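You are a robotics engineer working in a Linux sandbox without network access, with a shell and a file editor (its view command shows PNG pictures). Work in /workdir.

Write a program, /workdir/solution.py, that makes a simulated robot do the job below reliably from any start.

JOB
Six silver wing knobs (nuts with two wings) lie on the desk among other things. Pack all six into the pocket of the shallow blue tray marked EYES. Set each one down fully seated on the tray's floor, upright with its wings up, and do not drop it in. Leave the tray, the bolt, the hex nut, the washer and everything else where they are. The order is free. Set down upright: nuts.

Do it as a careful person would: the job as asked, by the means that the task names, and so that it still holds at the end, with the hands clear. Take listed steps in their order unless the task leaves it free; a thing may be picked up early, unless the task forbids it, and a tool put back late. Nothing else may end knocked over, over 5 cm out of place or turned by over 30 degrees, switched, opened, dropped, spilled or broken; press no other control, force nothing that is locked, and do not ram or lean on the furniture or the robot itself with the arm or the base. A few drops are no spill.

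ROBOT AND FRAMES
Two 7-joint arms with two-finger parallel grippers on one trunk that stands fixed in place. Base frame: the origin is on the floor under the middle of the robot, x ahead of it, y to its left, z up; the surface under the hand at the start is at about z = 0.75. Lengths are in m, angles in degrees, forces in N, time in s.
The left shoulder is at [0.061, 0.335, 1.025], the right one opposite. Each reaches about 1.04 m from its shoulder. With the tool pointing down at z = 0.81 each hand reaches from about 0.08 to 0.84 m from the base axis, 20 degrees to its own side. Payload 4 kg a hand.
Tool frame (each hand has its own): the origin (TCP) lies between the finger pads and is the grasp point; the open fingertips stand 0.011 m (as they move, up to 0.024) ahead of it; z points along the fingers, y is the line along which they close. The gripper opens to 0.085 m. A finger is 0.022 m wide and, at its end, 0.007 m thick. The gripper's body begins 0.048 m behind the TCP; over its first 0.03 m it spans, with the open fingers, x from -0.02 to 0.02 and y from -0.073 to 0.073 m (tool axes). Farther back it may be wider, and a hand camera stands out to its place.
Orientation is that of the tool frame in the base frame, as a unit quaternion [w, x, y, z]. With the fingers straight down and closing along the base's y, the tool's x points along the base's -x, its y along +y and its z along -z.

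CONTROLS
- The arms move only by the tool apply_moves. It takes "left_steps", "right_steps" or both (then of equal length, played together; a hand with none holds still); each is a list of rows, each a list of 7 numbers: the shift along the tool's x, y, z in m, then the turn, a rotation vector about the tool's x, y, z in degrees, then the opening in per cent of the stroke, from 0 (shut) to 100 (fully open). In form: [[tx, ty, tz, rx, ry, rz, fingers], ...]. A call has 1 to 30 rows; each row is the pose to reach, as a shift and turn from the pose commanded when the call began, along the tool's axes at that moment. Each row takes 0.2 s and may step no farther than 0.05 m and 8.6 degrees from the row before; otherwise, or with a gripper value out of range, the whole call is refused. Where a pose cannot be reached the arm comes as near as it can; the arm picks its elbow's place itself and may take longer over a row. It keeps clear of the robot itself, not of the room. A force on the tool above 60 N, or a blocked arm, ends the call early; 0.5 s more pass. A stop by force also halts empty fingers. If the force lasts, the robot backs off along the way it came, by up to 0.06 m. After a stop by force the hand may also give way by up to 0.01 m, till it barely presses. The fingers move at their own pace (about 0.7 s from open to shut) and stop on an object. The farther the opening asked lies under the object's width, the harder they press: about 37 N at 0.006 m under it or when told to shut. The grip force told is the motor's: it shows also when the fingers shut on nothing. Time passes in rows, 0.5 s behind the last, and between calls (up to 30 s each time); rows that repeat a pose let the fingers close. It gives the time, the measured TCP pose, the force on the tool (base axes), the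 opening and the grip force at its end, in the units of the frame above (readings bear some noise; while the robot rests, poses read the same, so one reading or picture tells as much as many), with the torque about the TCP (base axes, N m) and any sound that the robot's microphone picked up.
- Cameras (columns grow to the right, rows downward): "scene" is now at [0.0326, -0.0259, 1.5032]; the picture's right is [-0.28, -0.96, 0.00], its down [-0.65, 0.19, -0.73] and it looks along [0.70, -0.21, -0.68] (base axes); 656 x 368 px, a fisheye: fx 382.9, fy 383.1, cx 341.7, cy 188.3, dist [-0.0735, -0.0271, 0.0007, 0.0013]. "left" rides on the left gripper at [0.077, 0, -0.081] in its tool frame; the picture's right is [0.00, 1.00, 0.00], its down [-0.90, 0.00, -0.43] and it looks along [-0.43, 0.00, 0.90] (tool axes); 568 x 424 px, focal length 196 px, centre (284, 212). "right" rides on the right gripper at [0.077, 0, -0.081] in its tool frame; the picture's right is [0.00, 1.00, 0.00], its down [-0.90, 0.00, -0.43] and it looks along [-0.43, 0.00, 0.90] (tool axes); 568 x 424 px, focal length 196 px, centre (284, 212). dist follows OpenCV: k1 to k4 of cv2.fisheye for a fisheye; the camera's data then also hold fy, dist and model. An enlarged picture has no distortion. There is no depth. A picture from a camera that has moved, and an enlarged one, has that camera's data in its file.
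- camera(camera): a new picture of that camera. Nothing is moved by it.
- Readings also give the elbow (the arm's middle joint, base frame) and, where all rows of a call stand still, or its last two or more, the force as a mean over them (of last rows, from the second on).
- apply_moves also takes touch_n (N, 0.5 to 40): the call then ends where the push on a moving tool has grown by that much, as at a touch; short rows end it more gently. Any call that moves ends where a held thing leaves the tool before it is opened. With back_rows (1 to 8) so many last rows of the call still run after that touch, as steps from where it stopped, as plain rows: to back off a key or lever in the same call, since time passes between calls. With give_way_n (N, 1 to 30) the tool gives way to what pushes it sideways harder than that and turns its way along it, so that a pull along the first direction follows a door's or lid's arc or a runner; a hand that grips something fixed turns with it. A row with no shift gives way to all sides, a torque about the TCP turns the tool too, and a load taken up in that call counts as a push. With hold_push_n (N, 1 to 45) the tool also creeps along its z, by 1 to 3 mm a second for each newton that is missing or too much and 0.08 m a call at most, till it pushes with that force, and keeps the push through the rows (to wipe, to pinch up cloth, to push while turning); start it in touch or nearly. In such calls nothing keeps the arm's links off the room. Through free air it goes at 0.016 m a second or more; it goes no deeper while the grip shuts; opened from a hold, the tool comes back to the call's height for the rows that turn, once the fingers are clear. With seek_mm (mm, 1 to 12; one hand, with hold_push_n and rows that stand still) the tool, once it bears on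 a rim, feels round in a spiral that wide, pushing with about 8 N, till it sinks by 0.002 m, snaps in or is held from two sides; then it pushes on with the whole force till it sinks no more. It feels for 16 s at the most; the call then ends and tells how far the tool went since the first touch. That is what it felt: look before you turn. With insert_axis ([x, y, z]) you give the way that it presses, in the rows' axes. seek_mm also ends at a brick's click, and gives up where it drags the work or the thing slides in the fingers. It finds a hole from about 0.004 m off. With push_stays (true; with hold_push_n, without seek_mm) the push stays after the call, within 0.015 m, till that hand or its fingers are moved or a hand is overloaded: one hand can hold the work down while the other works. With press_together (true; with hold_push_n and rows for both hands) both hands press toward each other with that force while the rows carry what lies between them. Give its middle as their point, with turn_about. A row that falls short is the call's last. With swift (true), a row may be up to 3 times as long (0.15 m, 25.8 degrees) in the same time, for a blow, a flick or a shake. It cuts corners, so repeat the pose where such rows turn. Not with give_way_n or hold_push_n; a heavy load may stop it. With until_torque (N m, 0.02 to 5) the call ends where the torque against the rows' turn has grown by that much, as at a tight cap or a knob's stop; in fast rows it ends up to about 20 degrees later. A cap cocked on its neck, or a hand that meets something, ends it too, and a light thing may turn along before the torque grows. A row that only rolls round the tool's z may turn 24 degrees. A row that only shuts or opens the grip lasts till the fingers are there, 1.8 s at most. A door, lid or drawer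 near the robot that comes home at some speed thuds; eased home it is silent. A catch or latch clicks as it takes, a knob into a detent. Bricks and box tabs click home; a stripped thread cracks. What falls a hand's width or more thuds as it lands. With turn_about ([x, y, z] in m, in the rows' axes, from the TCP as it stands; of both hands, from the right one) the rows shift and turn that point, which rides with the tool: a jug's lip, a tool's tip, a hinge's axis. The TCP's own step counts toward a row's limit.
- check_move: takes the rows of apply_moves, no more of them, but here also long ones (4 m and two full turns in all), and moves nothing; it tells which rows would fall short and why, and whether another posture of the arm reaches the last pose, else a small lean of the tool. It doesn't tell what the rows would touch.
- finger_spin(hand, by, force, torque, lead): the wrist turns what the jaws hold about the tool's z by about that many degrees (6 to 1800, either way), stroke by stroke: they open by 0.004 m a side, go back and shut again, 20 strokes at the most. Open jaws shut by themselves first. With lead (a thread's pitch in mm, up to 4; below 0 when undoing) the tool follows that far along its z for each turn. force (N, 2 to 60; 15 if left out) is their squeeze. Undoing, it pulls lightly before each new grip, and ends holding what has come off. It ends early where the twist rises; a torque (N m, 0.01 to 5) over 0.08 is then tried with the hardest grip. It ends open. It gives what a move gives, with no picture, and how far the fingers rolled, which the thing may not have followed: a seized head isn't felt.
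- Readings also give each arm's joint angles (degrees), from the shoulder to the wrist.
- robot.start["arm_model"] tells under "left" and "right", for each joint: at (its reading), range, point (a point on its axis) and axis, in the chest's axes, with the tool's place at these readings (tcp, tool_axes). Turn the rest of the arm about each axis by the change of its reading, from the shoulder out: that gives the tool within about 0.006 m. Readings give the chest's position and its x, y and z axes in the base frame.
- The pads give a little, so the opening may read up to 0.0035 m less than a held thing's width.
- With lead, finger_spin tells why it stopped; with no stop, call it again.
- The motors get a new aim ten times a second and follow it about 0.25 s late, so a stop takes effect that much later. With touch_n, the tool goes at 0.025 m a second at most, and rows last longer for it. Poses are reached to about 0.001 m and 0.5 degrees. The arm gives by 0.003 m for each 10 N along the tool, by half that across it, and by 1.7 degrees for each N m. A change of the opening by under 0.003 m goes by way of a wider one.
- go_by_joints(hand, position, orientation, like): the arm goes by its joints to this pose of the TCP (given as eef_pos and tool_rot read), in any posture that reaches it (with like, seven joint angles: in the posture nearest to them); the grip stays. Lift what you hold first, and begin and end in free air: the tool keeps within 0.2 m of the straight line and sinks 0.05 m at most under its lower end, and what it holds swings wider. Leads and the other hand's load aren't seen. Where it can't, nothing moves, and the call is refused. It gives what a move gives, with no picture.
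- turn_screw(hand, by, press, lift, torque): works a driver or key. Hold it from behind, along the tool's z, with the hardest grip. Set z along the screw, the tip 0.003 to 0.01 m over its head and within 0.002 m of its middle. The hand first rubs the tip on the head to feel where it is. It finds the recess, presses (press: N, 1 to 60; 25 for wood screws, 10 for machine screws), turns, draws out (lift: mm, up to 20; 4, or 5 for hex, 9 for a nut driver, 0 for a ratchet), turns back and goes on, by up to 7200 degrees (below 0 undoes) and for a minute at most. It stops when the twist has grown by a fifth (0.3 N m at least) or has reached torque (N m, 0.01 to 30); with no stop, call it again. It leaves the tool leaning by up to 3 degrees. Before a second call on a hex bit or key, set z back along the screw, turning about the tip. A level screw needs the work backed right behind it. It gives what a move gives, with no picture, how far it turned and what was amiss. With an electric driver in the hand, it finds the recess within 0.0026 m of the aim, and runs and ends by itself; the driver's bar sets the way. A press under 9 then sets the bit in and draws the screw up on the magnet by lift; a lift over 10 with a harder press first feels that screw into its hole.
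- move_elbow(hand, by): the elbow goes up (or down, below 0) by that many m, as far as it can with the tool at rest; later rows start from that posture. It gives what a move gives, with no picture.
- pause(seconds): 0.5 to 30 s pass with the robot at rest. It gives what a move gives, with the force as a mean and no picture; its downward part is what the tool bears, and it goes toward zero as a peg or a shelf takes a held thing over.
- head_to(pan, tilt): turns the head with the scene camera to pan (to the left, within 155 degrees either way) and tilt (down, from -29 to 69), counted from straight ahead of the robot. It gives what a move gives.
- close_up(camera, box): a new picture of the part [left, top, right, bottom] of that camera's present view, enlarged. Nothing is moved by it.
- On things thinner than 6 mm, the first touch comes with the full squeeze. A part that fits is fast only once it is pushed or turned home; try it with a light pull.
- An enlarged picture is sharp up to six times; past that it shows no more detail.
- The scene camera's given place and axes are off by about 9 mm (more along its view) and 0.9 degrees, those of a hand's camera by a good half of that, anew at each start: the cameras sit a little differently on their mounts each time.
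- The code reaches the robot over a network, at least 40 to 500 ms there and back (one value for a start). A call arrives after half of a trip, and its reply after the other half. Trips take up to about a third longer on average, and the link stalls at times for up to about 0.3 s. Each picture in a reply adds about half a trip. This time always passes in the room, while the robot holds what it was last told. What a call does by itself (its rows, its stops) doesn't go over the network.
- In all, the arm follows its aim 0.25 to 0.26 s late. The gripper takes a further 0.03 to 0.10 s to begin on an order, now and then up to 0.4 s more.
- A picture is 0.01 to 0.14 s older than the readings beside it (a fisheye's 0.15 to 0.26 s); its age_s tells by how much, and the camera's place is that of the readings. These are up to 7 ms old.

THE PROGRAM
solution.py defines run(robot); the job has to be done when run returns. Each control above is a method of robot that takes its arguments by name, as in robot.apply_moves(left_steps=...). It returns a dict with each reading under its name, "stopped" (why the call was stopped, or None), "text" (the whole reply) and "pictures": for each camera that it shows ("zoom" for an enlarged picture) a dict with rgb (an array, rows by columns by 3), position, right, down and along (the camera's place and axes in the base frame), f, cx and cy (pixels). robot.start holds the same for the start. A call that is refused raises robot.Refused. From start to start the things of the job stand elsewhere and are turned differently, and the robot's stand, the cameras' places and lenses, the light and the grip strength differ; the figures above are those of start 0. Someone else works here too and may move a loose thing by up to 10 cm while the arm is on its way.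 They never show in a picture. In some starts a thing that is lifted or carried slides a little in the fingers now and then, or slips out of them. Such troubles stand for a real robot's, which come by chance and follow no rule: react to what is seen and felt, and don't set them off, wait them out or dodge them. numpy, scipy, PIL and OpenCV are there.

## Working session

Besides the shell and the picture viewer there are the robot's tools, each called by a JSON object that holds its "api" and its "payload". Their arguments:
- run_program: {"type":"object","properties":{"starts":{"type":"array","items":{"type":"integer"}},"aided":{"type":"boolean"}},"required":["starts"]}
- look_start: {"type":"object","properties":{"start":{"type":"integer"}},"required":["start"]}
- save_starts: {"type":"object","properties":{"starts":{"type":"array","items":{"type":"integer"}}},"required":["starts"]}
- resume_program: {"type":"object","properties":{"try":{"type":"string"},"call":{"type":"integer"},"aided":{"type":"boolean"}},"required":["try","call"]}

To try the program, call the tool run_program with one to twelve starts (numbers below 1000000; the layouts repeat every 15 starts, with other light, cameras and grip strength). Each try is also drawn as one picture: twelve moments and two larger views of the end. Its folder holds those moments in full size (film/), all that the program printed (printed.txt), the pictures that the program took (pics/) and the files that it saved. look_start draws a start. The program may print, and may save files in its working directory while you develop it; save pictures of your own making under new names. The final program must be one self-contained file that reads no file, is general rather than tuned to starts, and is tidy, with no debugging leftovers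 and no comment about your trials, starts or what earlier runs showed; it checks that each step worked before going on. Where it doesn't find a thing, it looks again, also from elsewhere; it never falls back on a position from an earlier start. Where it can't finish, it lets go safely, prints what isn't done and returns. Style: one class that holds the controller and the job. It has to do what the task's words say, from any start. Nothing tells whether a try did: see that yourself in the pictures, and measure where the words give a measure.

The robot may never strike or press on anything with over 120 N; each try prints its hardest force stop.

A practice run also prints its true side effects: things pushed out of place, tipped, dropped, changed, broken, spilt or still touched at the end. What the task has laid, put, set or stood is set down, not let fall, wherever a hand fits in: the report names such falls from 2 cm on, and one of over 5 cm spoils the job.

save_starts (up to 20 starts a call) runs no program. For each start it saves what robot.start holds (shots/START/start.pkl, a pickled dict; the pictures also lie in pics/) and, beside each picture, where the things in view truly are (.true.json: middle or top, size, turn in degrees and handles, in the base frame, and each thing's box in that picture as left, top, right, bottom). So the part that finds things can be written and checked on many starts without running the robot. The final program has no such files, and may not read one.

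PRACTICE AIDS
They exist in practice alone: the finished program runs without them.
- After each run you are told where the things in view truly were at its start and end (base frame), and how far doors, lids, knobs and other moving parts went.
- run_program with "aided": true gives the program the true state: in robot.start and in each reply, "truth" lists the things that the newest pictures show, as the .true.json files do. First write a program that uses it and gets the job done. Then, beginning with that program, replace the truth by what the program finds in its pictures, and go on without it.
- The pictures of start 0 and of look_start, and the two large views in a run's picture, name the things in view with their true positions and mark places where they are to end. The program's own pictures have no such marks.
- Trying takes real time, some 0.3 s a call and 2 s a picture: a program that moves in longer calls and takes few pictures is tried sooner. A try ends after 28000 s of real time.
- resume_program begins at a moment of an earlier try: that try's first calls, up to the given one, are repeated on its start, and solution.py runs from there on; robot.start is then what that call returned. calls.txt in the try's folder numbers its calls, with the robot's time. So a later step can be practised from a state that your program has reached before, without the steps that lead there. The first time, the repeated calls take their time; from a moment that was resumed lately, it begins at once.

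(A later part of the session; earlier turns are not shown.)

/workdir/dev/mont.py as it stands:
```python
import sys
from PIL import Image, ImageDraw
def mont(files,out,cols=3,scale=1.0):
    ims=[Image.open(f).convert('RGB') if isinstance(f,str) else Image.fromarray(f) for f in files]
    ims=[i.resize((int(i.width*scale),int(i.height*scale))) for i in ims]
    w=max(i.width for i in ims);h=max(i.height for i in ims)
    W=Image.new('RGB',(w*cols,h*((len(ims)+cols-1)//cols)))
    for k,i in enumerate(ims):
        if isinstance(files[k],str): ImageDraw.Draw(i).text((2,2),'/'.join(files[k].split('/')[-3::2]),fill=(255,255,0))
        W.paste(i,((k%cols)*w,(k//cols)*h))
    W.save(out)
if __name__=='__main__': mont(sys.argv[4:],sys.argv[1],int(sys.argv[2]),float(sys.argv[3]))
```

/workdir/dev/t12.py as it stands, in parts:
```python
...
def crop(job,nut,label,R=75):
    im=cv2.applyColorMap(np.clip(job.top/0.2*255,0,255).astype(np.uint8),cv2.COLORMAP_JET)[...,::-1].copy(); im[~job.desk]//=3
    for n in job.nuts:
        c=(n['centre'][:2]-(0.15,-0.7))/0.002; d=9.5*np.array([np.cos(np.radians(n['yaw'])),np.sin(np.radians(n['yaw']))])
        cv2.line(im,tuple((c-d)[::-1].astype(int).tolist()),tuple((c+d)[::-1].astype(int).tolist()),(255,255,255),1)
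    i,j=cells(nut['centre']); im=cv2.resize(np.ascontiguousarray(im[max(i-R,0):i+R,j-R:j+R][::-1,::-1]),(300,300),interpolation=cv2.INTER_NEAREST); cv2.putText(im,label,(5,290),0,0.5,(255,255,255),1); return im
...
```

{"api": "run_program", "payload": {"starts": [101,112,113,114]}}

```text
start 101: the program ran to its end; ended at 458 s after 234 calls; force stops 0; side effects: none; picture: runs/017_start101/film.png
truly, at the start (base frame, m): wing nut middle [0.442, 0.038, 0.76], turned 4.0 degrees; eye tray middle [0.596, -0.114, 0.766], turned 165.0 degrees; wing nut middle [0.602, 0.164, 0.76], turned -47.0 degrees; wing nut middle [0.653, 0.012, 0.76], turned 61.0 degrees; wing nut middle [0.435, -0.086, 0.76], turned 109.0 degrees; wing nut middle [0.508, -0.405, 0.76], turned 83.0 degrees; wing nut middle [0.595, -0.274, 0.76], turned 55.0 degrees; vision computer power button middle [0.563, -0.498, 0.977], slid to -0.0 (shut 0.0, open 0.002); washer middle [0.56, -0.31, 0.751], turned -90.0 degrees; pen pot middle [0.7, -0.3, 0.799], turned -90.0 degrees; vision computer middle [0.752, -0.46, 0.934], turned -90.0 degrees; bolt middle [0.53, 0.05, 0.759], turned -90.0 degrees; nut middle [0.49, -0.075, 0.754], turned -90.0 degrees; eraser middle [0.73, -0.17, 0.756], turned -90.0 degrees; brass screw eye middle [0.75, 0.04, 0.804], turned -90.0 degrees; brass screw eye middle [0.75, 0.1, 0.804], turned -90.0 degrees
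truly, at the end (base frame, m): wing nut middle [0.639, -0.102, 0.764], turned 76.0 degrees; eye tray middle [0.599, -0.115, 0.766], turned 165.0 degrees; wing nut middle [0.555, -0.128, 0.764], turned -106.0 degrees; wing nut middle [0.568, -0.083, 0.764], turned 74.0 degrees; wing nut middle [0.592, -0.137, 0.764], turned 75.0 degrees; wing nut middle [0.627, -0.146, 0.764], turned 75.0 degrees; wing nut middle [0.607, -0.093, 0.764], turned 76.0 degrees; capture button middle [0.375, 0.58, 0.784], slid to -0.0 (shut 0.0, open 0.002); washer middle [0.56, -0.31, 0.751], turned -90.0 degrees; vision computer middle [0.752, -0.46, 0.934], turned -90.0 degrees; pen pot middle [0.7, -0.3, 0.799], turned -90.0 degrees
truly, parts that move: vision computer power button slides from 0 (shut) to 2 (open) mm: -0 at the start, -0 to -0 on the way, -0 at the end; capture button slides from 0 (shut) to 2 (open) mm: -0 at the start, -0 to -0 on the way, -0 at the end
All six wing nuts stand upright in the tray.

start 112: the program ran to its end; ended at 306 s after 166 calls; force stops 0; side effects: none; picture: runs/017_start112/film.png
truly, at the start (base frame, m): wing nut middle [0.519, 0.221, 0.76], turned -165.0 degrees; eye tray middle [0.602, 0.045, 0.766], turned 2.0 degrees; wing nut middle [0.616, 0.158, 0.76], turned -64.0 degrees; wing nut middle [0.455, -0.091, 0.76], turned -92.0 degrees; wing nut middle [0.483, 0.064, 0.76], turned 33.0 degrees; wing nut middle [0.404, -0.162, 0.76], turned 88.0 degrees; wing nut middle [0.604, -0.129, 0.76], turned 2.0 degrees; vision computer power button middle [0.563, -0.398, 0.977], slid to -0.0 (shut 0.0, open 0.002); bolt middle [0.53, 0.15, 0.759], turned -90.0 degrees; washer middle [0.56, -0.21, 0.751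], turned -90.0 degrees; nut middle [0.49, 0.025, 0.754], turned -90.0 degrees; pen pot middle [0.7, -0.2, 0.799], turned -90.0 degrees; brass screw eye middle [0.75, 0.2, 0.804], turned -90.0 degrees; brass screw eye middle [0.75, 0.26, 0.804], turned -90.0 degrees; brass screw eye middle [0.75, 0.14, 0.804], turned -90.0 degrees; vision computer middle [0.752, -0.36, 0.934], turned -90.0 degrees
truly, at the end (base frame, m): wing nut middle [0.602, 0.021, 0.764], turned 92.0 degrees; eye tray middle [0.602, 0.045, 0.766], turned 2.0 degrees; wing nut middle [0.64, 0.025, 0.764], turned -89.0 degrees; wing nut middle [0.565, 0.066, 0.764], turned -89.0 degrees; wing nut middle [0.564, 0.02, 0.764], turned 92.0 degrees; wing nut middle [0.602, 0.066, 0.764], turned 92.0 degrees; wing nut middle [0.638, 0.067, 0.764], turned 91.0 degrees; capture button middle [0.375, 0.68, 0.784], slid to -0.0 (shut 0.0, open 0.002); vision computer middle [0.752, -0.36, 0.934], turned -90.0 degrees; bolt middle [0.53, 0.15, 0.759], turned -90.0 degrees
truly, parts that move: vision computer power button slides from 0 (shut) to 2 (open) mm: -0 at the start, -0 to -0 on the way, -0 at the end; capture button slides from 0 (shut) to 2 (open) mm: -0 at the start, -0 to -0 on the way, -0 at the end
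All six wing nuts stand upright in the tray.

start 113: the program ran to its end; ended at 565 s after 307 calls; force stops 0; side effects: wing nut tipped; spare wing nut tipped; picture: runs/017_start113/film.png
truly, at the start (base frame, m): wing nut middle [0.649, 0.16, 0.76], turned 78.0 degrees; eye tray middle [0.581, -0.051, 0.766], turned 103.0 degrees; wing nut middle [0.397, 0.098, 0.76], turned 112.0 degrees; wing nut middle [0.55, 0.185, 0.76], turned 107.0 degrees; wing nut middle [0.476, 0.013, 0.76], turned -157.0 degrees; wing nut middle [0.567, -0.217, 0.76], turned 12.0 degrees; wing nut middle [0.609, -0.265, 0.76], turned 131.0 degrees; washer middle [0.56, -0.26, 0.751], turned -90.0 degrees; pen pot middle [0.7, -0.25, 0.799], turned -90.0 degrees; nut middle [0.49, -0.025, 0.754], turned -90.0 degrees; bolt middle [0.53, 0.1, 0.759], turned -90.0 degrees; eraser middle [0.73, -0.12, 0.756], turned -90.0 degrees; vision computer middle [0.752, -0.41, 0.934], turned -90.0 degrees; brass screw eye middle [0.75, 0.21, 0.804], turned -90.0 degrees; brass screw eye middle [0.75, 0.15, 0.804], turned -90.0 degrees; brass screw eye middle [0.75, 0.09, 0.804], turned -90.0 degrees
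truly, at the end (base frame, m): wing nut middle [0.552, -0.022, 0.764], turned 14.0 degrees; eye tray middle [0.581, -0.051, 0.766], turned 103.0 degrees; wing nut middle [0.613, -0.082, 0.764], turned 14.0 degrees; wing nut middle [0.611, -0.049, 0.763], turned 53.0 degrees; wing nut middle [0.569, -0.092, 0.764], turned -166.0 degrees; wing nut middle [0.589, -0.032, 0.763], turned 159.0 degrees; wing nut middle [0.595, -0.014, 0.764], turned -168.0 degrees; capture button middle [0.375, 0.63, 0.784], slid to -0.0 (shut 0.0, open 0.002); washer middle [0.56, -0.26, 0.751], turned -90.0 degrees; vision computer middle [0.752, -0.41, 0.934], turned -90.0 degrees; pen pot middle [0.7, -0.25, 0.799], turned -90.0 degrees
truly, parts that move: capture button slides from 0 (shut) to 2 (open) mm: -0 at the start, -0 to -0 on the way, -0 at the end; vision computer power button slides from 0 (shut) to 2 (open) mm: -0 at the start, -0 to -0 on the way, -0 at the end
Looking again, as no grip and place suit a nut
Looking again, as no grip and place suit a nut
Looking again, as no grip and place suit a nut
Looking again, as no grip and place suit a nut
Looking again, as no grip and place suit a nut
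Looking again, as no grip and place suit a nut
Looking again, as no grip and place suit a nut
Not done: 1 of the six wing nuts do not stand upright in the tray.

start 114: the program ran to its end; ended at 535 s after 230 calls; force stops 0; side effects: none; picture: runs/017_start114/film.png
truly, at the start (base frame, m): wing nut middle [0.57, 0.287, 0.76], turned 53.0 degrees; eye tray middle [0.644, 0.064, 0.766], turned -86.0 degrees; wing nut middle [0.42, 0.145, 0.76], turned 45.0 degrees; wing nut middle [0.512, -0.021, 0.76], turned -126.0 degrees; wing nut middle [0.46, -0.104, 0.76], turned -143.0 degrees; wing nut middle [0.453, -0.319, 0.76], turned -36.0 degrees; wing nut middle [0.565, -0.085, 0.76], turned -8.0 degrees; vision computer power button middle [0.563, -0.398, 0.977], slid to -0.0 (shut 0.0, open 0.002); bolt middle [0.53, 0.15, 0.759], turned -90.0 degrees; brass screw eye middle [0.75, 0.26, 0.804], turned -90.0 degrees; brass screw eye middle [0.75, 0.2, 0.804], turned -90.0 degrees; brass screw eye middle [0.75, 0.14, 0.804], turned -90.0 degrees; test block middle [0.75, 0.2, 0.772], turned -90.0 degrees; washer middle [0.56, -0.21, 0.751], turned -90.0 degrees; nut middle [0.49, 0.025, 0.754], turned -90.0 degrees; vision computer middle [0.752, -0.36, 0.934], turned -90.0 degrees
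truly, at the end (base frame, m): wing nut middle [0.664, 0.065, 0.764], turned 4.0 degrees; eye tray middle [0.644, 0.064, 0.766], turned -86.0 degrees; wing nut middle [0.619, 0.099, 0.764], turned 4.0 degrees; wing nut middle [0.668, 0.029, 0.764], turned -176.0 degrees; wing nut middle [0.624, 0.024, 0.764], turned -176.0 degrees; wing nut middle [0.664, 0.102, 0.764], turned 4.0 degrees; wing nut middle [0.622, 0.062, 0.764], turned 4.0 degrees; capture button middle [0.375, 0.68, 0.784], slid to -0.0 (shut 0.0, open 0.002); vision computer middle [0.752, -0.36, 0.934], turned -90.0 degrees; washer middle [0.56, -0.21, 0.751], turned -90.0 degrees; bolt middle [0.53, 0.15, 0.759], turned -90.0 degrees
truly, parts that move: vision computer power button slides from 0 (shut) to 2 (open) mm: -0 at the start, -0 to -0 on the way, -0 at the end; capture button slides from 0 (shut) to 2 (open) mm: -0 at the start, -0 to -0 on the way, -0 at the end
Looking again, as the right hand finds no clear way
Looking again, as the right hand finds no clear way
Looking again, as the right hand finds no clear way
All six wing nuts stand upright in the tray.
```

View /workdir/runs/017_start113/film.png

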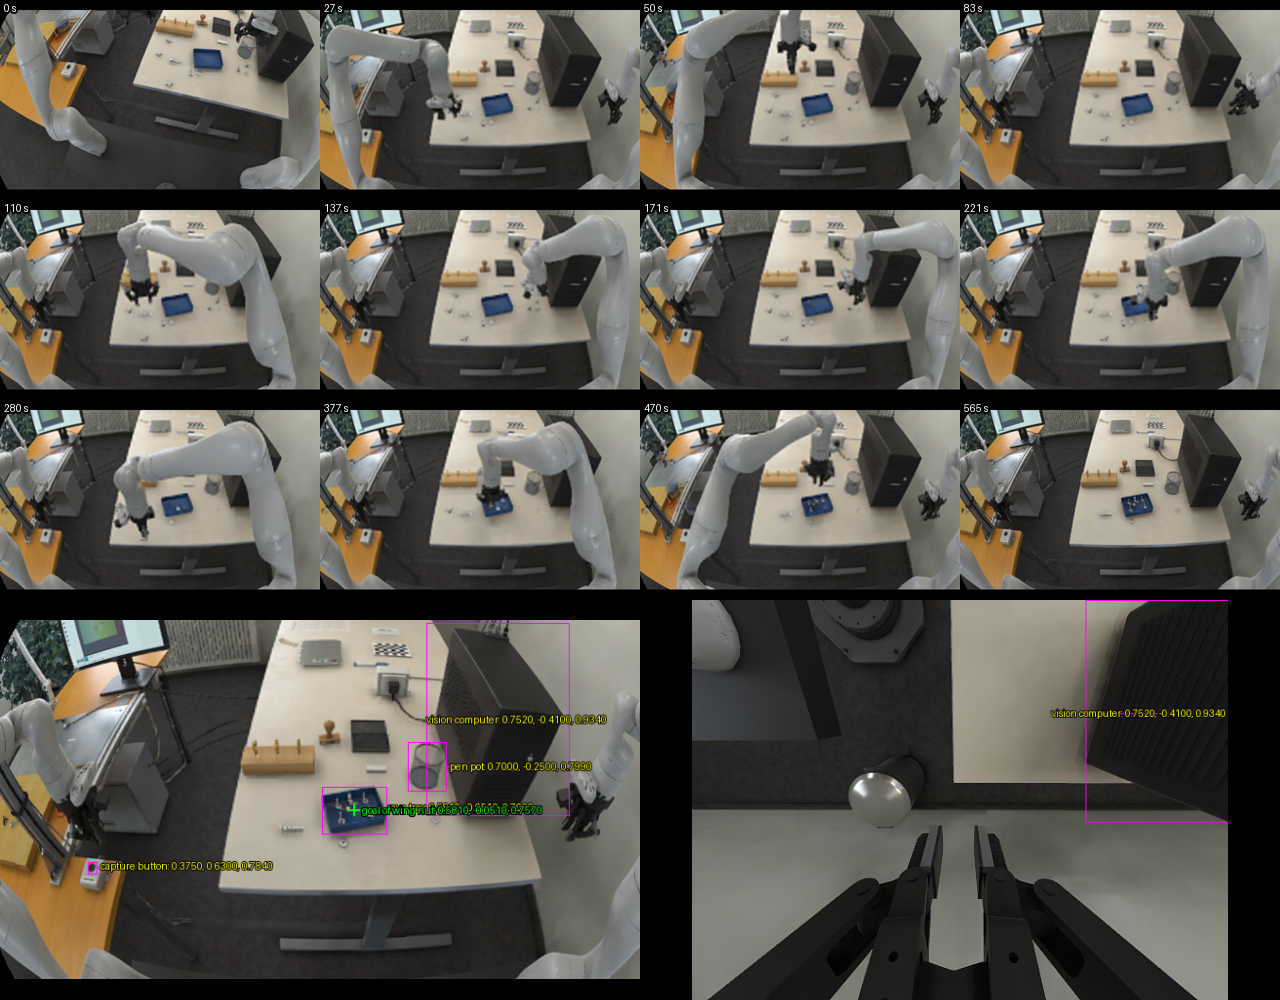

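```bash
cd /workdir; cat runs/017_start113/calls.txt | awk '{printf "%s %s %s | ", $1,$2,substr($4,1,4)} END {print ""}'; ls runs/017_start113/pics | grep png | sed 's/.png//' | tr '\n' ' '
```

```text
1 3.8 appl | 2 8.0 appl | 3 9.2 head | 4 9.2 clos | 5 11.0 appl | 6 14.6 appl | 7 14.6 clos | 8 17.2 came | 9 18.0 clos | 10 19.5 clos | 11 20.8 clos | 12 21.3 clos | 13 22.8 clos | 14 23.4 clos | 15 24.6 clos | 16 25.2 clos | 17 26.6 clos | 18 27.8 clos | 19 30.4 appl | 20 30.5 came | 21 31.3 clos | 22 33.2 clos | 23 34.5 clos | 24 36.0 clos | 25 37.4 clos | 26 39.0 clos | 27 43.3 appl | 28 43.3 came | 29 44.1 clos | 30 45.3 clos | 31 46.6 clos | 32 47.7 clos | 33 49.0 clos | 34 50.3 clos | 35 51.6 clos | 36 57.0 appl | 37 58.0 appl | 38 63.5 appl | 39 63.5 clos | 40 65.8 came | 41 66.9 clos | 42 68.8 clos | 43 70.3 clos | 44 71.8 clos | 45 73.5 clos | 46 74.9 clos | 47 76.5 clos | 48 82.7 appl | 49 82.7 came | 50 83.3 clos | 51 84.5 clos | 52 85.0 clos | 53 90.4 appl | 54 90.5 came | 55 91.5 clos | 56 93.1 clos | 57 94.7 clos | 58 96.2 clos | 59 97.7 clos | 60 99.3 clos | 61 104.0 appl | 62 104.1 came | 63 104.9 clos | 64 106.7 clos | 65 108.3 clos | 66 109.7 clos | 67 111.3 clos | 68 112.6 clos | 69 114.2 clos | 70 115.7 clos | 71 120.1 appl | 72 120.2 came | 73 121.0 clos | 74 122.6 clos | 75 124.2 clos | 76 125.4 clos | 77 127.0 clos | 78 128.5 clos | 79 129.6 clos | 80 136.2 appl | 81 136.3 came | 82 136.8 clos | 83 139.1 appl | 84 140.3 appl | 85 141.7 appl | 86 143.4 appl | 87 144.9 appl | 88 146.5 appl | 89 150.5 appl | 90 150.6 came | 91 152.8 appl | 92 154.0 appl | 93 155.3 appl | 94 156.8 appl | 95 157.8 appl | 96 159.7 appl | 97 161.7 appl | 98 161.7 came | 99 162.4 clos | 100 171.0 appl | 101 171.0 came | 102 172.0 clos | 103 178.3 appl | 104 179.4 appl | 105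 180.8 appl | 106 182.4 appl | 107 183.8 appl | 108 185.4 appl | 109 188.3 appl | 110 188.4 came | 111 190.6 appl | 112 191.8 appl | 113 193.3 appl | 114 195.0 appl | 115 195.9 appl | 116 197.9 appl | 117 199.3 appl | 118 199.4 came | 119 200.2 clos | 120 205.0 appl | 121 205.1 came | 122 206.1 clos | 123 208.3 appl | 124 209.5 appl | 125 210.9 appl | 126 212.6 appl | 127 213.6 appl | 128 215.2 appl | 129 220.9 appl | 130 224.1 appl | 131 224.1 came | 132 226.5 appl | 133 227.8 appl | 134 229.1 appl | 135 231.0 appl | 136 232.5 appl | 137 234.5 appl | 138 236.1 appl | 139 236.2 came | 140 237.1 clos | 141 244.0 appl | 142 244.1 came | 143 245.2 clos | 144 251.0 appl | 145 252.2 appl | 146 253.6 appl | 147 255.1 appl | 148 256.3 appl | 149 257.9 appl | 150 263.0 appl | 151 263.1 came | 152 265.3 appl | 153 266.5 appl | 154 267.9 appl | 155 269.4 appl | 156 270.4 appl | 157 272.1 appl | 158 273.6 appl | 159 273.6 came | 160 274.6 clos | 161 279.2 appl | 162 279.2 came | 163 280.3 clos | 164 282.6 appl | 165 283.8 appl | 166 285.1 appl | 167 286.9 appl | 168 287.9 appl | 169 289.4 appl | 170 296.6 appl | 171 296.7 came | 172 299.0 appl | 173 300.2 appl | 174 301.7 appl | 175 303.4 appl | 176 304.3 appl | 177 306.3 appl | 178 307.7 appl | 179 307.8 came | 180 308.8 clos | 181 317.4 appl | 182 320.3 appl | 183 320.4 came | 184 321.3 clos | 185 327.9 appl | 186 329.1 appl | 187 330.5 appl | 188 332.0 appl | 189 333.5 appl | 190 335.1 appl | 191 340.6 appl | 192 343.7 appl | 193 343.8 came | 194 346.1 appl | 195 347.2 appl | 196 348.9 appl | 197 350.5 appl | 198 351.4 appl | 199 353.4 appl | 200 355.1 appl | 201 355.2 came | 202 356.2 clos | 203 360.8 appl | 204 360.9 came | 205 362.2 clos | 206 364.4 appl | 207 365.6 appl | 208 366.9 appl | 209 368.7 appl | 210 369.9 appl | 211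 371.5 appl | 212 377.1 appl | 213 377.2 came | 214 379.6 appl | 215 380.7 appl | 216 382.1 appl | 217 383.8 appl | 218 384.8 appl | 219 386.5 appl | 220 388.0 appl | 221 388.0 came | 222 388.9 clos | 223 398.4 appl | 224 401.5 appl | 225 401.6 came | 226 402.2 clos | 227 409.2 appl | 228 410.4 appl | 229 411.8 appl | 230 413.5 appl | 231 414.5 appl | 232 416.1 appl | 233 422.1 appl | 234 422.4 came | 235 424.4 appl | 236 425.6 appl | 237 427.3 appl | 238 428.5 appl | 239 430.5 appl | 240 432.5 appl | 241 432.5 came | 242 433.4 clos | 243 438.3 appl | 244 440.2 appl | 245 440.3 came | 246 441.2 clos | 247 445.5 appl | 248 450.3 appl | 249 450.3 came | 250 451.0 clos | 251 456.1 appl | 252 458.9 appl | 253 459.0 came | 254 459.7 clos | 255 460.9 clos | 256 462.5 clos | 257 464.0 clos | 258 465.6 clos | 259 466.9 clos | 260 468.6 clos | 261 470.2 clos | 262 472.0 clos | 263 475.6 appl | 264 475.8 came | 265 476.8 clos | 266 481.9 appl | 267 485.8 appl | 268 485.9 came | 269 487.0 clos | 270 488.5 clos | 271 490.2 clos | 272 492.0 clos | 273 493.6 clos | 274 495.1 clos | 275 496.9 clos | 276 499.0 clos | 277 500.7 clos | 278 502.4 clos | 279 504.2 clos | 280 508.2 appl | 281 508.3 came | 282 509.3 clos | 283 514.8 appl | 284 518.0 appl | 285 518.0 came | 286 519.2 clos | 287 524.4 appl | 288 528.7 appl | 289 528.7 came | 290 529.7 clos | 291 531.4 clos | 292 533.0 clos | 293 534.7 clos | 294 536.4 clos | 295 538.3 clos | 296 540.0 clos | 297 541.7 clos | 298 543.1 clos | 299 544.9 clos | 300 549.3 appl | 301 549.4 came | 302 550.4 clos | 303 555.6 appl | 304 557.6 appl | 305 557.7 came | 306 558.5 clos | 307 565.2 appl | 
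000_left 000_right 000_scene 005_zoom 009_zoom 010_left 011_zoom 012_zoom 013_zoom 015_zoom 016_zoom 017_zoom 018_zoom 019_zoom 020_zoom 022_zoom 024_left 025_zoom 026_zoom 028_zoom 029_zoom 030_zoom 031_zoom 034_left 035_zoom 037_zoom 038_zoom 039_zoom 040_zoom 041_zoom 043_zoom 049_zoom 050_right 051_zoom 052_zoom 054_zoom 055_zoom 056_zoom 057_zoom 059_zoom 062_right 063_zoom 064_zoom 065_zoom 068_right 069_zoom 070_zoom 071_zoom 072_zoom 074_zoom 075_zoom 078_right 079_zoom 080_zoom 081_zoom 082_zoom 084_zoom 085_zoom 086_zoom 087_zoom 090_right 091_zoom 092_zoom 094_zoom 095_zoom 096_zoom 097_zoom 098_zoom 101_right 102_zoom 112_right 122_right 123_zoom 126_right 127_zoom 136_right 145_right 146_zoom 149_right 150_zoom 160_right 169_right 170_zoom 172_right 173_zoom 182_right 191_right 192_zoom 194_right 195_zoom 205_right 213_right 214_zoom 218_right 219_zoom 229_right 238_right 239_zoom 241_right 242_zoom 251_right 259_right 260_zoom 264_left 265_zoom 274_left 281_left 282_zoom 285_left 286_zoom 290_left 291_zoom 294_left 295_zoom 296_zoom 297_zoom 298_zoom 299_zoom 300_zoom 301_zoom 302_zoom 304_zoom 306_left 307_zoom 310_left 311_zoom 312_zoom 313_zoom 314_zoom 315_zoom 316_zoom 318_zoom 319_zoom 320_zoom 321_zoom 322_zoom 324_left 325_zoom 328_left 329_zoom 333_left 334_zoom 335_zoom 336_zoom 337_zoom 338_zoom 339_zoom 340_zoom 341_zoom 342_zoom 343_zoom 345_left 346_zoom 350_left 351_zoom 
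```

```bash
cd /workdir/dev; P=../runs/017_start113/pics; python mont.py m.png 5 0.55 $(for n in 102 123 127 146 150 170 173 192 195 214 219 239 242 260 265 282 286 291 295 307; do echo $P/${n}_zoom.png; done)
```

```text
(no output)
```

View /workdir/dev/m.png

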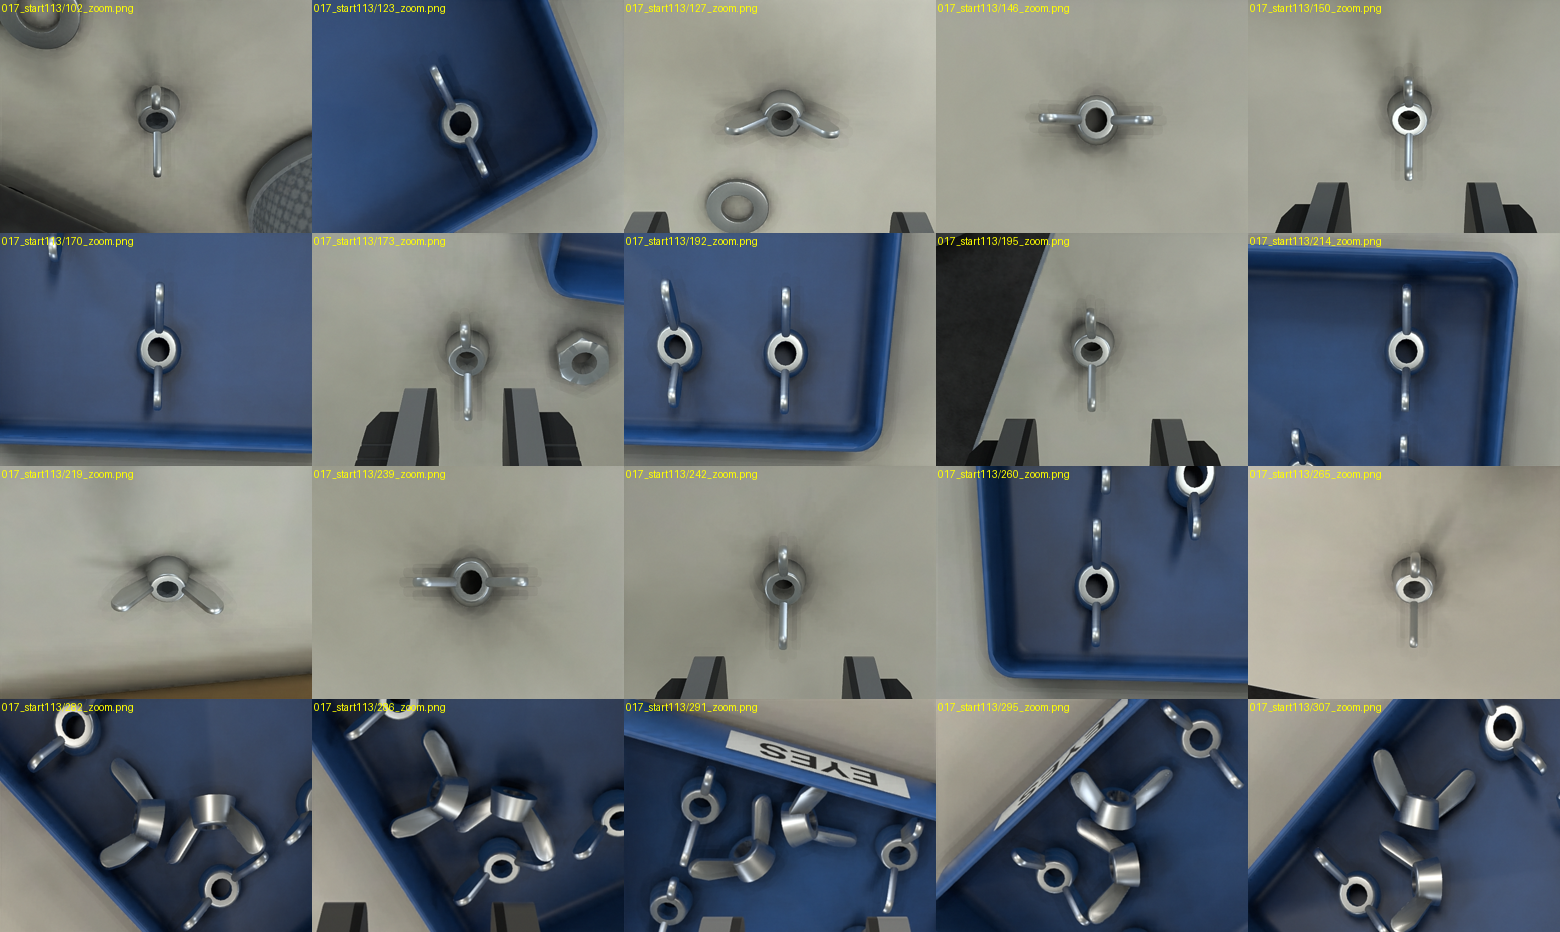

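```bash
cd /workdir/dev; P=../runs/017_start113/pics; python - <<'EOF'
from mont import mont
from PIL import Image
import numpy as np
P='../runs/017_start113/pics/'
ims=[np.array(Image.open(P+n+'.png').convert('RGB').crop((164,150,404,390)).resize((520,520),Image.BICUBIC)) for n in ('251_right','259_right','264_left','274_left','281_left','205_right')]
mont(ims,'m.png',3,1)
EOF
for n in 251_right 259_right 264_left 274_left 281_left; do cat $P/$n.json; echo; done
```

```text
{"position": [0.6252, -0.0019, 0.8989], "right": [0.2392, -0.971, -0.0022], "down": [-0.878, -0.2173, 0.4266], "along": [-0.4146, -0.1001, -0.9044], "f": 196.5, "cx": 284.0, "cy": 212.0, "age_s": 0.121}
{"position": [0.5492, -0.0219, 0.9681], "right": [0.2532, -0.9674, 0.0056], "down": [-0.8733, -0.2261, 0.4314], "along": [-0.4161, -0.1141, -0.9021], "f": 196.5, "cx": 284.0, "cy": 212.0, "age_s": 0.112}
{"position": [0.5841, 0.0897, 0.8953], "right": [-0.9536, -0.3012, 0.0024], "down": [-0.2211, 0.7052, 0.6736], "along": [-0.2046, 0.6418, -0.7391], "f": 196.5, "cx": 284.0, "cy": 212.0, "age_s": 0.129}
{"position": [0.5129, -0.102, 0.8623], "right": [-0.5141, 0.8577, 0.0007], "down": [0.5587, 0.3342, 0.7591], "along": [0.6508, 0.3907, -0.651], "f": 196.5, "cx": 284.0, "cy": 212.0, "age_s": 0.117}
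{"position": [0.6036, -0.0459, 0.9698], "right": [-0.8663, 0.4995, -0.0038], "down": [0.4491, 0.7821, 0.432], "along": [0.2187, 0.3725, -0.9019], "f": 196.5, "cx": 284.0, "cy": 212.0, "age_s": 0.126}
```

View /workdir/dev/m.png

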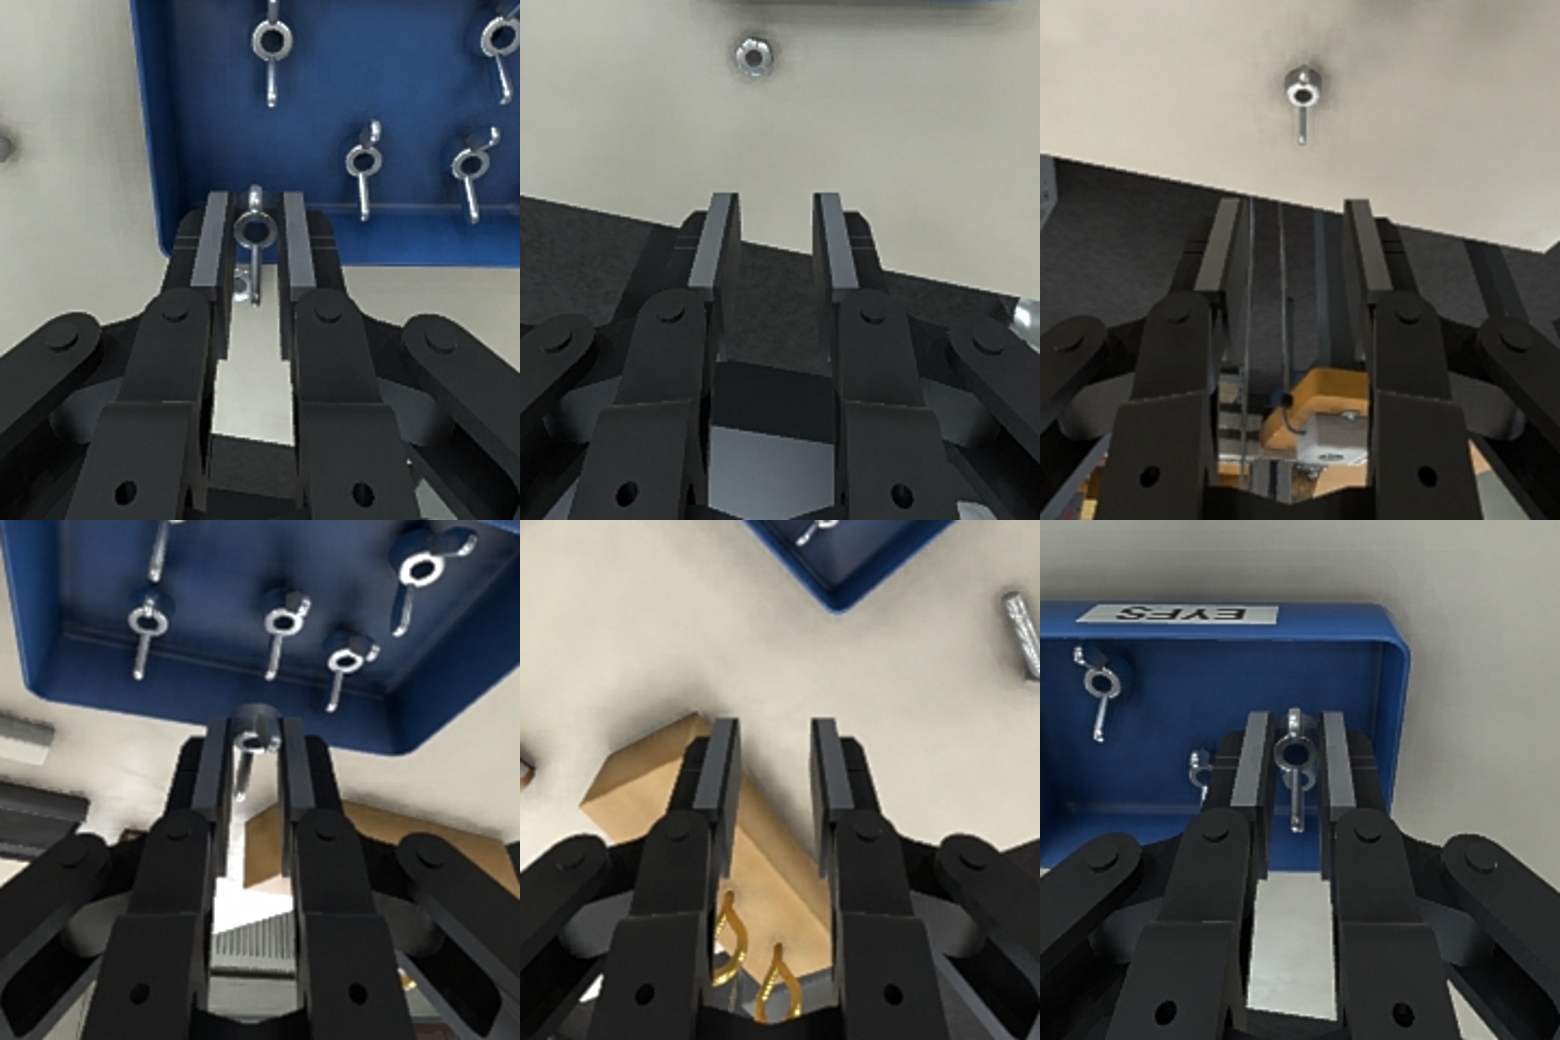

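```bash
cd /workdir; cat > solution.py <<'EOF'
import numpy as np
def run(robot):
    s=robot.start
    for k in ('time_s','stopped','left_eef_pos','left_tool_rot','left_contact_force','left_moment','left_grip_width','left_grip_force'): print(k,s.get(k))
    print(s.get('text','')[:600])
    r=robot.camera(camera='left')
    for t in r.get('truth',[]):
        if t['name'] in ('wing nut','eye tray'): print({k:v for k,v in t.items() if k not in('box','size')})
    robot.close_up(camera='left',box=[224,190,344,280])
    robot.close_up(camera='left',box=[164,130,404,310])
EOF
```

```text
(no output)
```

{"api": "resume_program", "payload": {"try": "017_start113", "call": 230, "aided": true}}

```text
start 113: the program ran to its end; ended at 412 s after 3 calls; force stops 0; side effects: none; picture: runs/018_start113/film.png
truly, at the start (base frame, m): wing nut middle [0.649, 0.16, 0.76], turned 78.0 degrees; eye tray middle [0.581, -0.051, 0.766], turned 103.0 degrees; wing nut middle [0.397, 0.098, 0.76], turned 112.0 degrees; wing nut middle [0.55, 0.185, 0.76], turned 107.0 degrees; wing nut middle [0.476, 0.013, 0.76], turned -157.0 degrees; wing nut middle [0.567, -0.217, 0.76], turned 12.0 degrees; wing nut middle [0.609, -0.265, 0.76], turned 131.0 degrees; washer middle [0.56, -0.26, 0.751], turned -90.0 degrees; pen pot middle [0.7, -0.25, 0.799], turned -90.0 degrees; nut middle [0.49, -0.025, 0.754], turned -90.0 degrees; bolt middle [0.53, 0.1, 0.759], turned -90.0 degrees; eraser middle [0.73, -0.12, 0.756], turned -90.0 degrees; vision computer middle [0.752, -0.41, 0.934], turned -90.0 degrees; brass screw eye middle [0.75, 0.21, 0.804], turned -90.0 degrees; brass screw eye middle [0.75, 0.15, 0.804], turned -90.0 degrees; brass screw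 eye middle [0.75, 0.09, 0.804], turned -90.0 degrees
truly, at the end (base frame, m): eye tray middle [0.581, -0.046, 0.766], turned 103.0 degrees; wing nut middle [0.55, 0.185, 0.76], turned 107.0 degrees; bolt middle [0.53, 0.1, 0.759], turned -90.0 degrees; test block middle [0.75, 0.15, 0.772], turned -90.0 degrees; rubber stamp middle [0.85, 0.01, 0.789], turned -80.0 degrees; eraser middle [0.73, -0.12, 0.756], turned -90.0 degrees; vision computer middle [0.752, -0.41, 0.934], turned -90.0 degrees; ink pad middle [0.87, -0.11, 0.758], turned -90.0 degrees; pen pot middle [0.7, -0.25, 0.799], turned -90.0 degrees
truly, parts that move: capture button slides from 0 (shut) to 2 (open) mm: -0 at the start, -0 to -0 on the way, -0 at the end
time_s 412.0
stopped stopped in row 6 (left hand): the force on the tool changed by as much as was asked; the commanded pose now lies on the row's line, as far along as the tool got
left_eef_pos [0.5522, 0.1818, 0.7762]
left_tool_rot [-0.1, 0.863, -0.46, -0.186]
left_contact_force [-1.1, -0.4, 0.7]
left_moment [0.0, -0.01, 0.0]
left_grip_width 0.0281
left_grip_force 0.1
time_s: 412.0
left_eef_pos: [0.5522, 0.1818, 0.7762]
left_tool_rot: [-0.1, 0.863, -0.46, -0.186]
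left_contact_force: [-1.1, -0.4, 0.7]
left_moment: [0.0, -0.01, 0.0]
left_grip_width: 0.0281
left_grip_force: 0.1
left_joint angles: [19.0, 60.1, -11.3, 65.7, 22.1, 77.9, 20.4]
left_elbow: [0.4061, 0.2184, 1.2367]
right_eef_pos: [0.3807, -0.5001, 0.9579]
right_tool_rot: [-0.001, 0.707, 0.708, 0.001]
right_contact_force: [0.3, 0.5, -0.1]
right_moment: [0.02, -0.05, -0.01]
right_grip_width: 0.0209
right_grip_force: 0.1
right_joint angles: [-19.9, 13.2, 10.1, 109.0, -2.8, 58.1, 121.3]
right_elbow: [0.
{'name': 'wing nut', 'centre': [0.551, -0.021, 0.763], 'yaw': 13.0, 'tilt': 0, 'foot_top_z': [0.754, 0.773]}
{'name': 'eye tray', 'centre': [0.581, -0.046, 0.766], 'yaw': 103.0, 'tilt': 0, 'foot_top_z': [0.75, 0.782]}
{'name': 'wing nut', 'centre': [0.614, -0.083, 0.763], 'yaw': 13.0, 'tilt': 0, 'foot_top_z': [0.754, 0.773]}
{'name': 'wing nut', 'centre': [0.55, 0.185, 0.76], 'yaw': 107.0, 'tilt': 0, 'foot_top_z': [0.75, 0.769]}
{'name': 'wing nut', 'centre': [0.568, -0.093, 0.763], 'yaw': -166.0, 'tilt': 0, 'foot_top_z': [0.754, 0.773]}
{'name': 'wing nut', 'centre': [0.47, -0.233, 0.76], 'yaw': -3.0, 'tilt': 0, 'foot_top_z': [0.75, 0.769]}
{'name': 'wing nut', 'centre': [0.594, -0.009, 0.763], 'yaw': -167.0, 'tilt': 0, 'foot_top_z': [0.754, 0.773]}
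```

{"api": "resume_program", "payload": {"try": "017_start113", "call": 235, "aided": true}}

```text
start 113: the program ran to its end; ended at 423 s after 3 calls; force stops 0; side effects: spare wing nut is still touched; picture: runs/019_start113/film.png
truly, at the start (base frame, m): wing nut middle [0.649, 0.16, 0.76], turned 78.0 degrees; eye tray middle [0.581, -0.051, 0.766], turned 103.0 degrees; wing nut middle [0.397, 0.098, 0.76], turned 112.0 degrees; wing nut middle [0.55, 0.185, 0.76], turned 107.0 degrees; wing nut middle [0.476, 0.013, 0.76], turned -157.0 degrees; wing nut middle [0.567, -0.217, 0.76], turned 12.0 degrees; wing nut middle [0.609, -0.265, 0.76], turned 131.0 degrees; washer middle [0.56, -0.26, 0.751], turned -90.0 degrees; pen pot middle [0.7, -0.25, 0.799], turned -90.0 degrees; nut middle [0.49, -0.025, 0.754], turned -90.0 degrees; bolt middle [0.53, 0.1, 0.759], turned -90.0 degrees; eraser middle [0.73, -0.12, 0.756], turned -90.0 degrees; vision computer middle [0.752, -0.41, 0.934], turned -90.0 degrees; brass screw eye middle [0.75, 0.21, 0.804], turned -90.0 degrees; brass screw eye middle [0.75, 0.15, 0.804], turned -90.0 degrees; brass screw eye middle [0.75, 0.09, 0.804], turned -90.0 degrees
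truly, at the end (base frame, m): wing nut middle [0.551, -0.021, 0.763], turned 13.0 degrees; eye tray middle [0.581, -0.046, 0.766], turned 103.0 degrees; wing nut middle [0.614, -0.083, 0.763], turned 13.0 degrees; wing nut middle [0.601, -0.046, 0.8], turned 14.0 degrees; wing nut middle [0.568, -0.093, 0.763], turned -166.0 degrees; wing nut middle [0.594, -0.009, 0.763], turned -167.0 degrees; nut middle [0.49, -0.025, 0.754], turned -90.0 degrees; eraser middle [0.73, -0.12, 0.756], turned -90.0 degrees; bolt middle [0.53, 0.1, 0.759], turned -90.0 degrees; pen pot middle [0.7, -0.25, 0.799], turned -90.0 degrees; test block middle [0.75, 0.15, 0.772], turned -90.0 degrees; rubber stamp middle [0.85, 0.01, 0.789], turned -80.0 degrees; ink pad middle [0.87, -0.11, 0.758], turned -90.0 degrees; vision computer middle [0.752, -0.41, 0.934], turned -90.0 degrees
time_s 422.9
stopped None
left_eef_pos [0.5971, -0.0482, 0.8169]
left_tool_rot [0.201, -0.26, 0.943, 0.057]
left_contact_force [-0.9, -0.4, 0.2]
left_moment [0.0, -0.02, 0.0]
left_grip_width 0.0137
left_grip_force 27.8
time_s: 422.9
left_eef_pos: [0.5971, -0.0482, 0.8169]
left_tool_rot: [0.201, -0.26, 0.943, 0.057]
left_contact_force: [-0.9, -0.4, 0.2]
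left_moment: [0.0, -0.02, 0.0]
left_grip_width: 0.0137
left_grip_force: 27.8
left_joint angles: [35.3, 58.4, -23.8, 64.5, 49.9, 64.5, 77.0]
left_elbow: [0.3551, 0.1304, 1.2487]
right_eef_pos: [0.3807, -0.5001, 0.9579]
right_tool_rot: [-0.001, 0.707, 0.708, 0.001]
right_contact_force: [0.3, 0.5, -0.1]
right_moment: [0.02, -0.05, -0.01]
right_grip_width: 0.0209
right_grip_force: 0.1
right_joint angles: [-19.9, 13.2, 10.1, 109.0, -2.8, 58.1, 121.3]
right_elbow: [
{'name': 'wing nut', 'centre': [0.551, -0.021, 0.763], 'yaw': 13.0, 'tilt': 0, 'foot_top_z': [0.754, 0.773]}
{'name': 'eye tray', 'centre': [0.581, -0.046, 0.766], 'yaw': 103.0, 'tilt': 0, 'foot_top_z': [0.75, 0.782]}
{'name': 'wing nut', 'centre': [0.614, -0.083, 0.763], 'yaw': 13.0, 'tilt': 0, 'foot_top_z': [0.754, 0.773]}
{'name': 'wing nut', 'centre': [0.601, -0.046, 0.8], 'yaw': 14.0, 'tilt': 0, 'foot_top_z': [0.79, 0.809]}
{'name': 'wing nut', 'centre': [0.568, -0.093, 0.763], 'yaw': -166.0, 'tilt': 0, 'foot_top_z': [0.754, 0.773]}
{'name': 'wing nut', 'centre': [0.594, -0.009, 0.763], 'yaw': -167.0, 'tilt': 0, 'foot_top_z': [0.754, 0.773]}
```

{"api": "resume_program", "payload": {"try": "017_start113", "call": 237, "aided": true}}

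```text
start 113: the program ran to its end; ended at 426 s after 3 calls; force stops 0; side effects: spare wing nut is still touched; picture: runs/020_start113/film.png
truly, at the start (base frame, m): wing nut middle [0.649, 0.16, 0.76], turned 78.0 degrees; eye tray middle [0.581, -0.051, 0.766], turned 103.0 degrees; wing nut middle [0.397, 0.098, 0.76], turned 112.0 degrees; wing nut middle [0.55, 0.185, 0.76], turned 107.0 degrees; wing nut middle [0.476, 0.013, 0.76], turned -157.0 degrees; wing nut middle [0.567, -0.217, 0.76], turned 12.0 degrees; wing nut middle [0.609, -0.265, 0.76], turned 131.0 degrees; washer middle [0.56, -0.26, 0.751], turned -90.0 degrees; pen pot middle [0.7, -0.25, 0.799], turned -90.0 degrees; nut middle [0.49, -0.025, 0.754], turned -90.0 degrees; bolt middle [0.53, 0.1, 0.759], turned -90.0 degrees; eraser middle [0.73, -0.12, 0.756], turned -90.0 degrees; vision computer middle [0.752, -0.41, 0.934], turned -90.0 degrees; brass screw eye middle [0.75, 0.21, 0.804], turned -90.0 degrees; brass screw eye middle [0.75, 0.15, 0.804], turned -90.0 degrees; brass screw eye middle [0.75, 0.09, 0.804], turned -90.0 degrees
truly, at the end (base frame, m): wing nut middle [0.551, -0.021, 0.763], turned 13.0 degrees; eye tray middle [0.581, -0.046, 0.766], turned 103.0 degrees; wing nut middle [0.614, -0.083, 0.763], turned 13.0 degrees; wing nut middle [0.601, -0.044, 0.768], turned 14.0 degrees; wing nut middle [0.568, -0.093, 0.763], turned -166.0 degrees; wing nut middle [0.594, -0.009, 0.763], turned -167.0 degrees; nut middle [0.49, -0.025, 0.754], turned -90.0 degrees; eraser middle [0.73, -0.12, 0.756], turned -90.0 degrees; bolt middle [0.53, 0.1, 0.759], turned -90.0 degrees; pen pot middle [0.7, -0.25, 0.799], turned -90.0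 degrees; test block middle [0.75, 0.15, 0.772], turned -90.0 degrees; brass screw eye middle [0.75, 0.15, 0.804], turned -90.0 degrees; ink pad middle [0.87, -0.11, 0.758], turned -90.0 degrees; vision computer middle [0.752, -0.41, 0.934], turned -90.0 degrees
time_s 425.4
stopped None
left_eef_pos [0.5976, -0.046, 0.7844]
left_tool_rot [0.201, -0.26, 0.943, 0.057]
left_contact_force [-0.9, -0.3, 0.1]
left_moment [0.0, -0.02, 0.0]
left_grip_width 0.0137
left_grip_force 27.8
time_s: 425.4
left_eef_pos: [0.5976, -0.046, 0.7844]
left_tool_rot: [0.201, -0.26, 0.943, 0.057]
left_contact_force: [-0.9, -0.3, 0.1]
left_moment: [0.0, -0.02, 0.0]
left_grip_width: 0.0137
left_grip_force: 27.8
left_joint angles: [35.5, 60.7, -22.6, 65.8, 51.1, 61.4, 74.9]
left_elbow: [0.3611, 0.1234, 1.2337]
right_eef_pos: [0.3807, -0.5001, 0.9579]
right_tool_rot: [-0.001, 0.707, 0.708, 0.001]
right_contact_force: [0.3, 0.5, -0.1]
right_moment: [0.02, -0.05, -0.01]
right_grip_width: 0.0209
right_grip_force: 0.1
right_joint angles: [-19.9, 13.2, 10.1, 109.0, -2.8, 58.1, 121.3]
right_elbow: [0
{'name': 'wing nut', 'centre': [0.551, -0.021, 0.763], 'yaw': 13.0, 'tilt': 0, 'foot_top_z': [0.754, 0.773]}
{'name': 'eye tray', 'centre': [0.581, -0.046, 0.766], 'yaw': 103.0, 'tilt': 0, 'foot_top_z': [0.75, 0.782]}
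{'name': 'wing nut', 'centre': [0.614, -0.083, 0.763], 'yaw': 13.0, 'tilt': 0, 'foot_top_z': [0.754, 0.773]}
{'name': 'wing nut', 'centre': [0.601, -0.044, 0.767], 'yaw': 14.0, 'tilt': 0, 'foot_top_z': [0.758, 0.777]}
{'name': 'wing nut', 'centre': [0.568, -0.093, 0.763], 'yaw': -166.0, 'tilt': 0, 'foot_top_z': [0.754, 0.773]}
{'name': 'wing nut', 'centre': [0.594, -0.009, 0.763], 'yaw': -167.0, 'tilt': 0, 'foot_top_z': [0.754, 0.773]}
```

```bash
cd /workdir; cp dev/final_v2.py solution.py; ls runs | tail -4
```

```text
017_start114
018_start113
019_start113
020_start113
```

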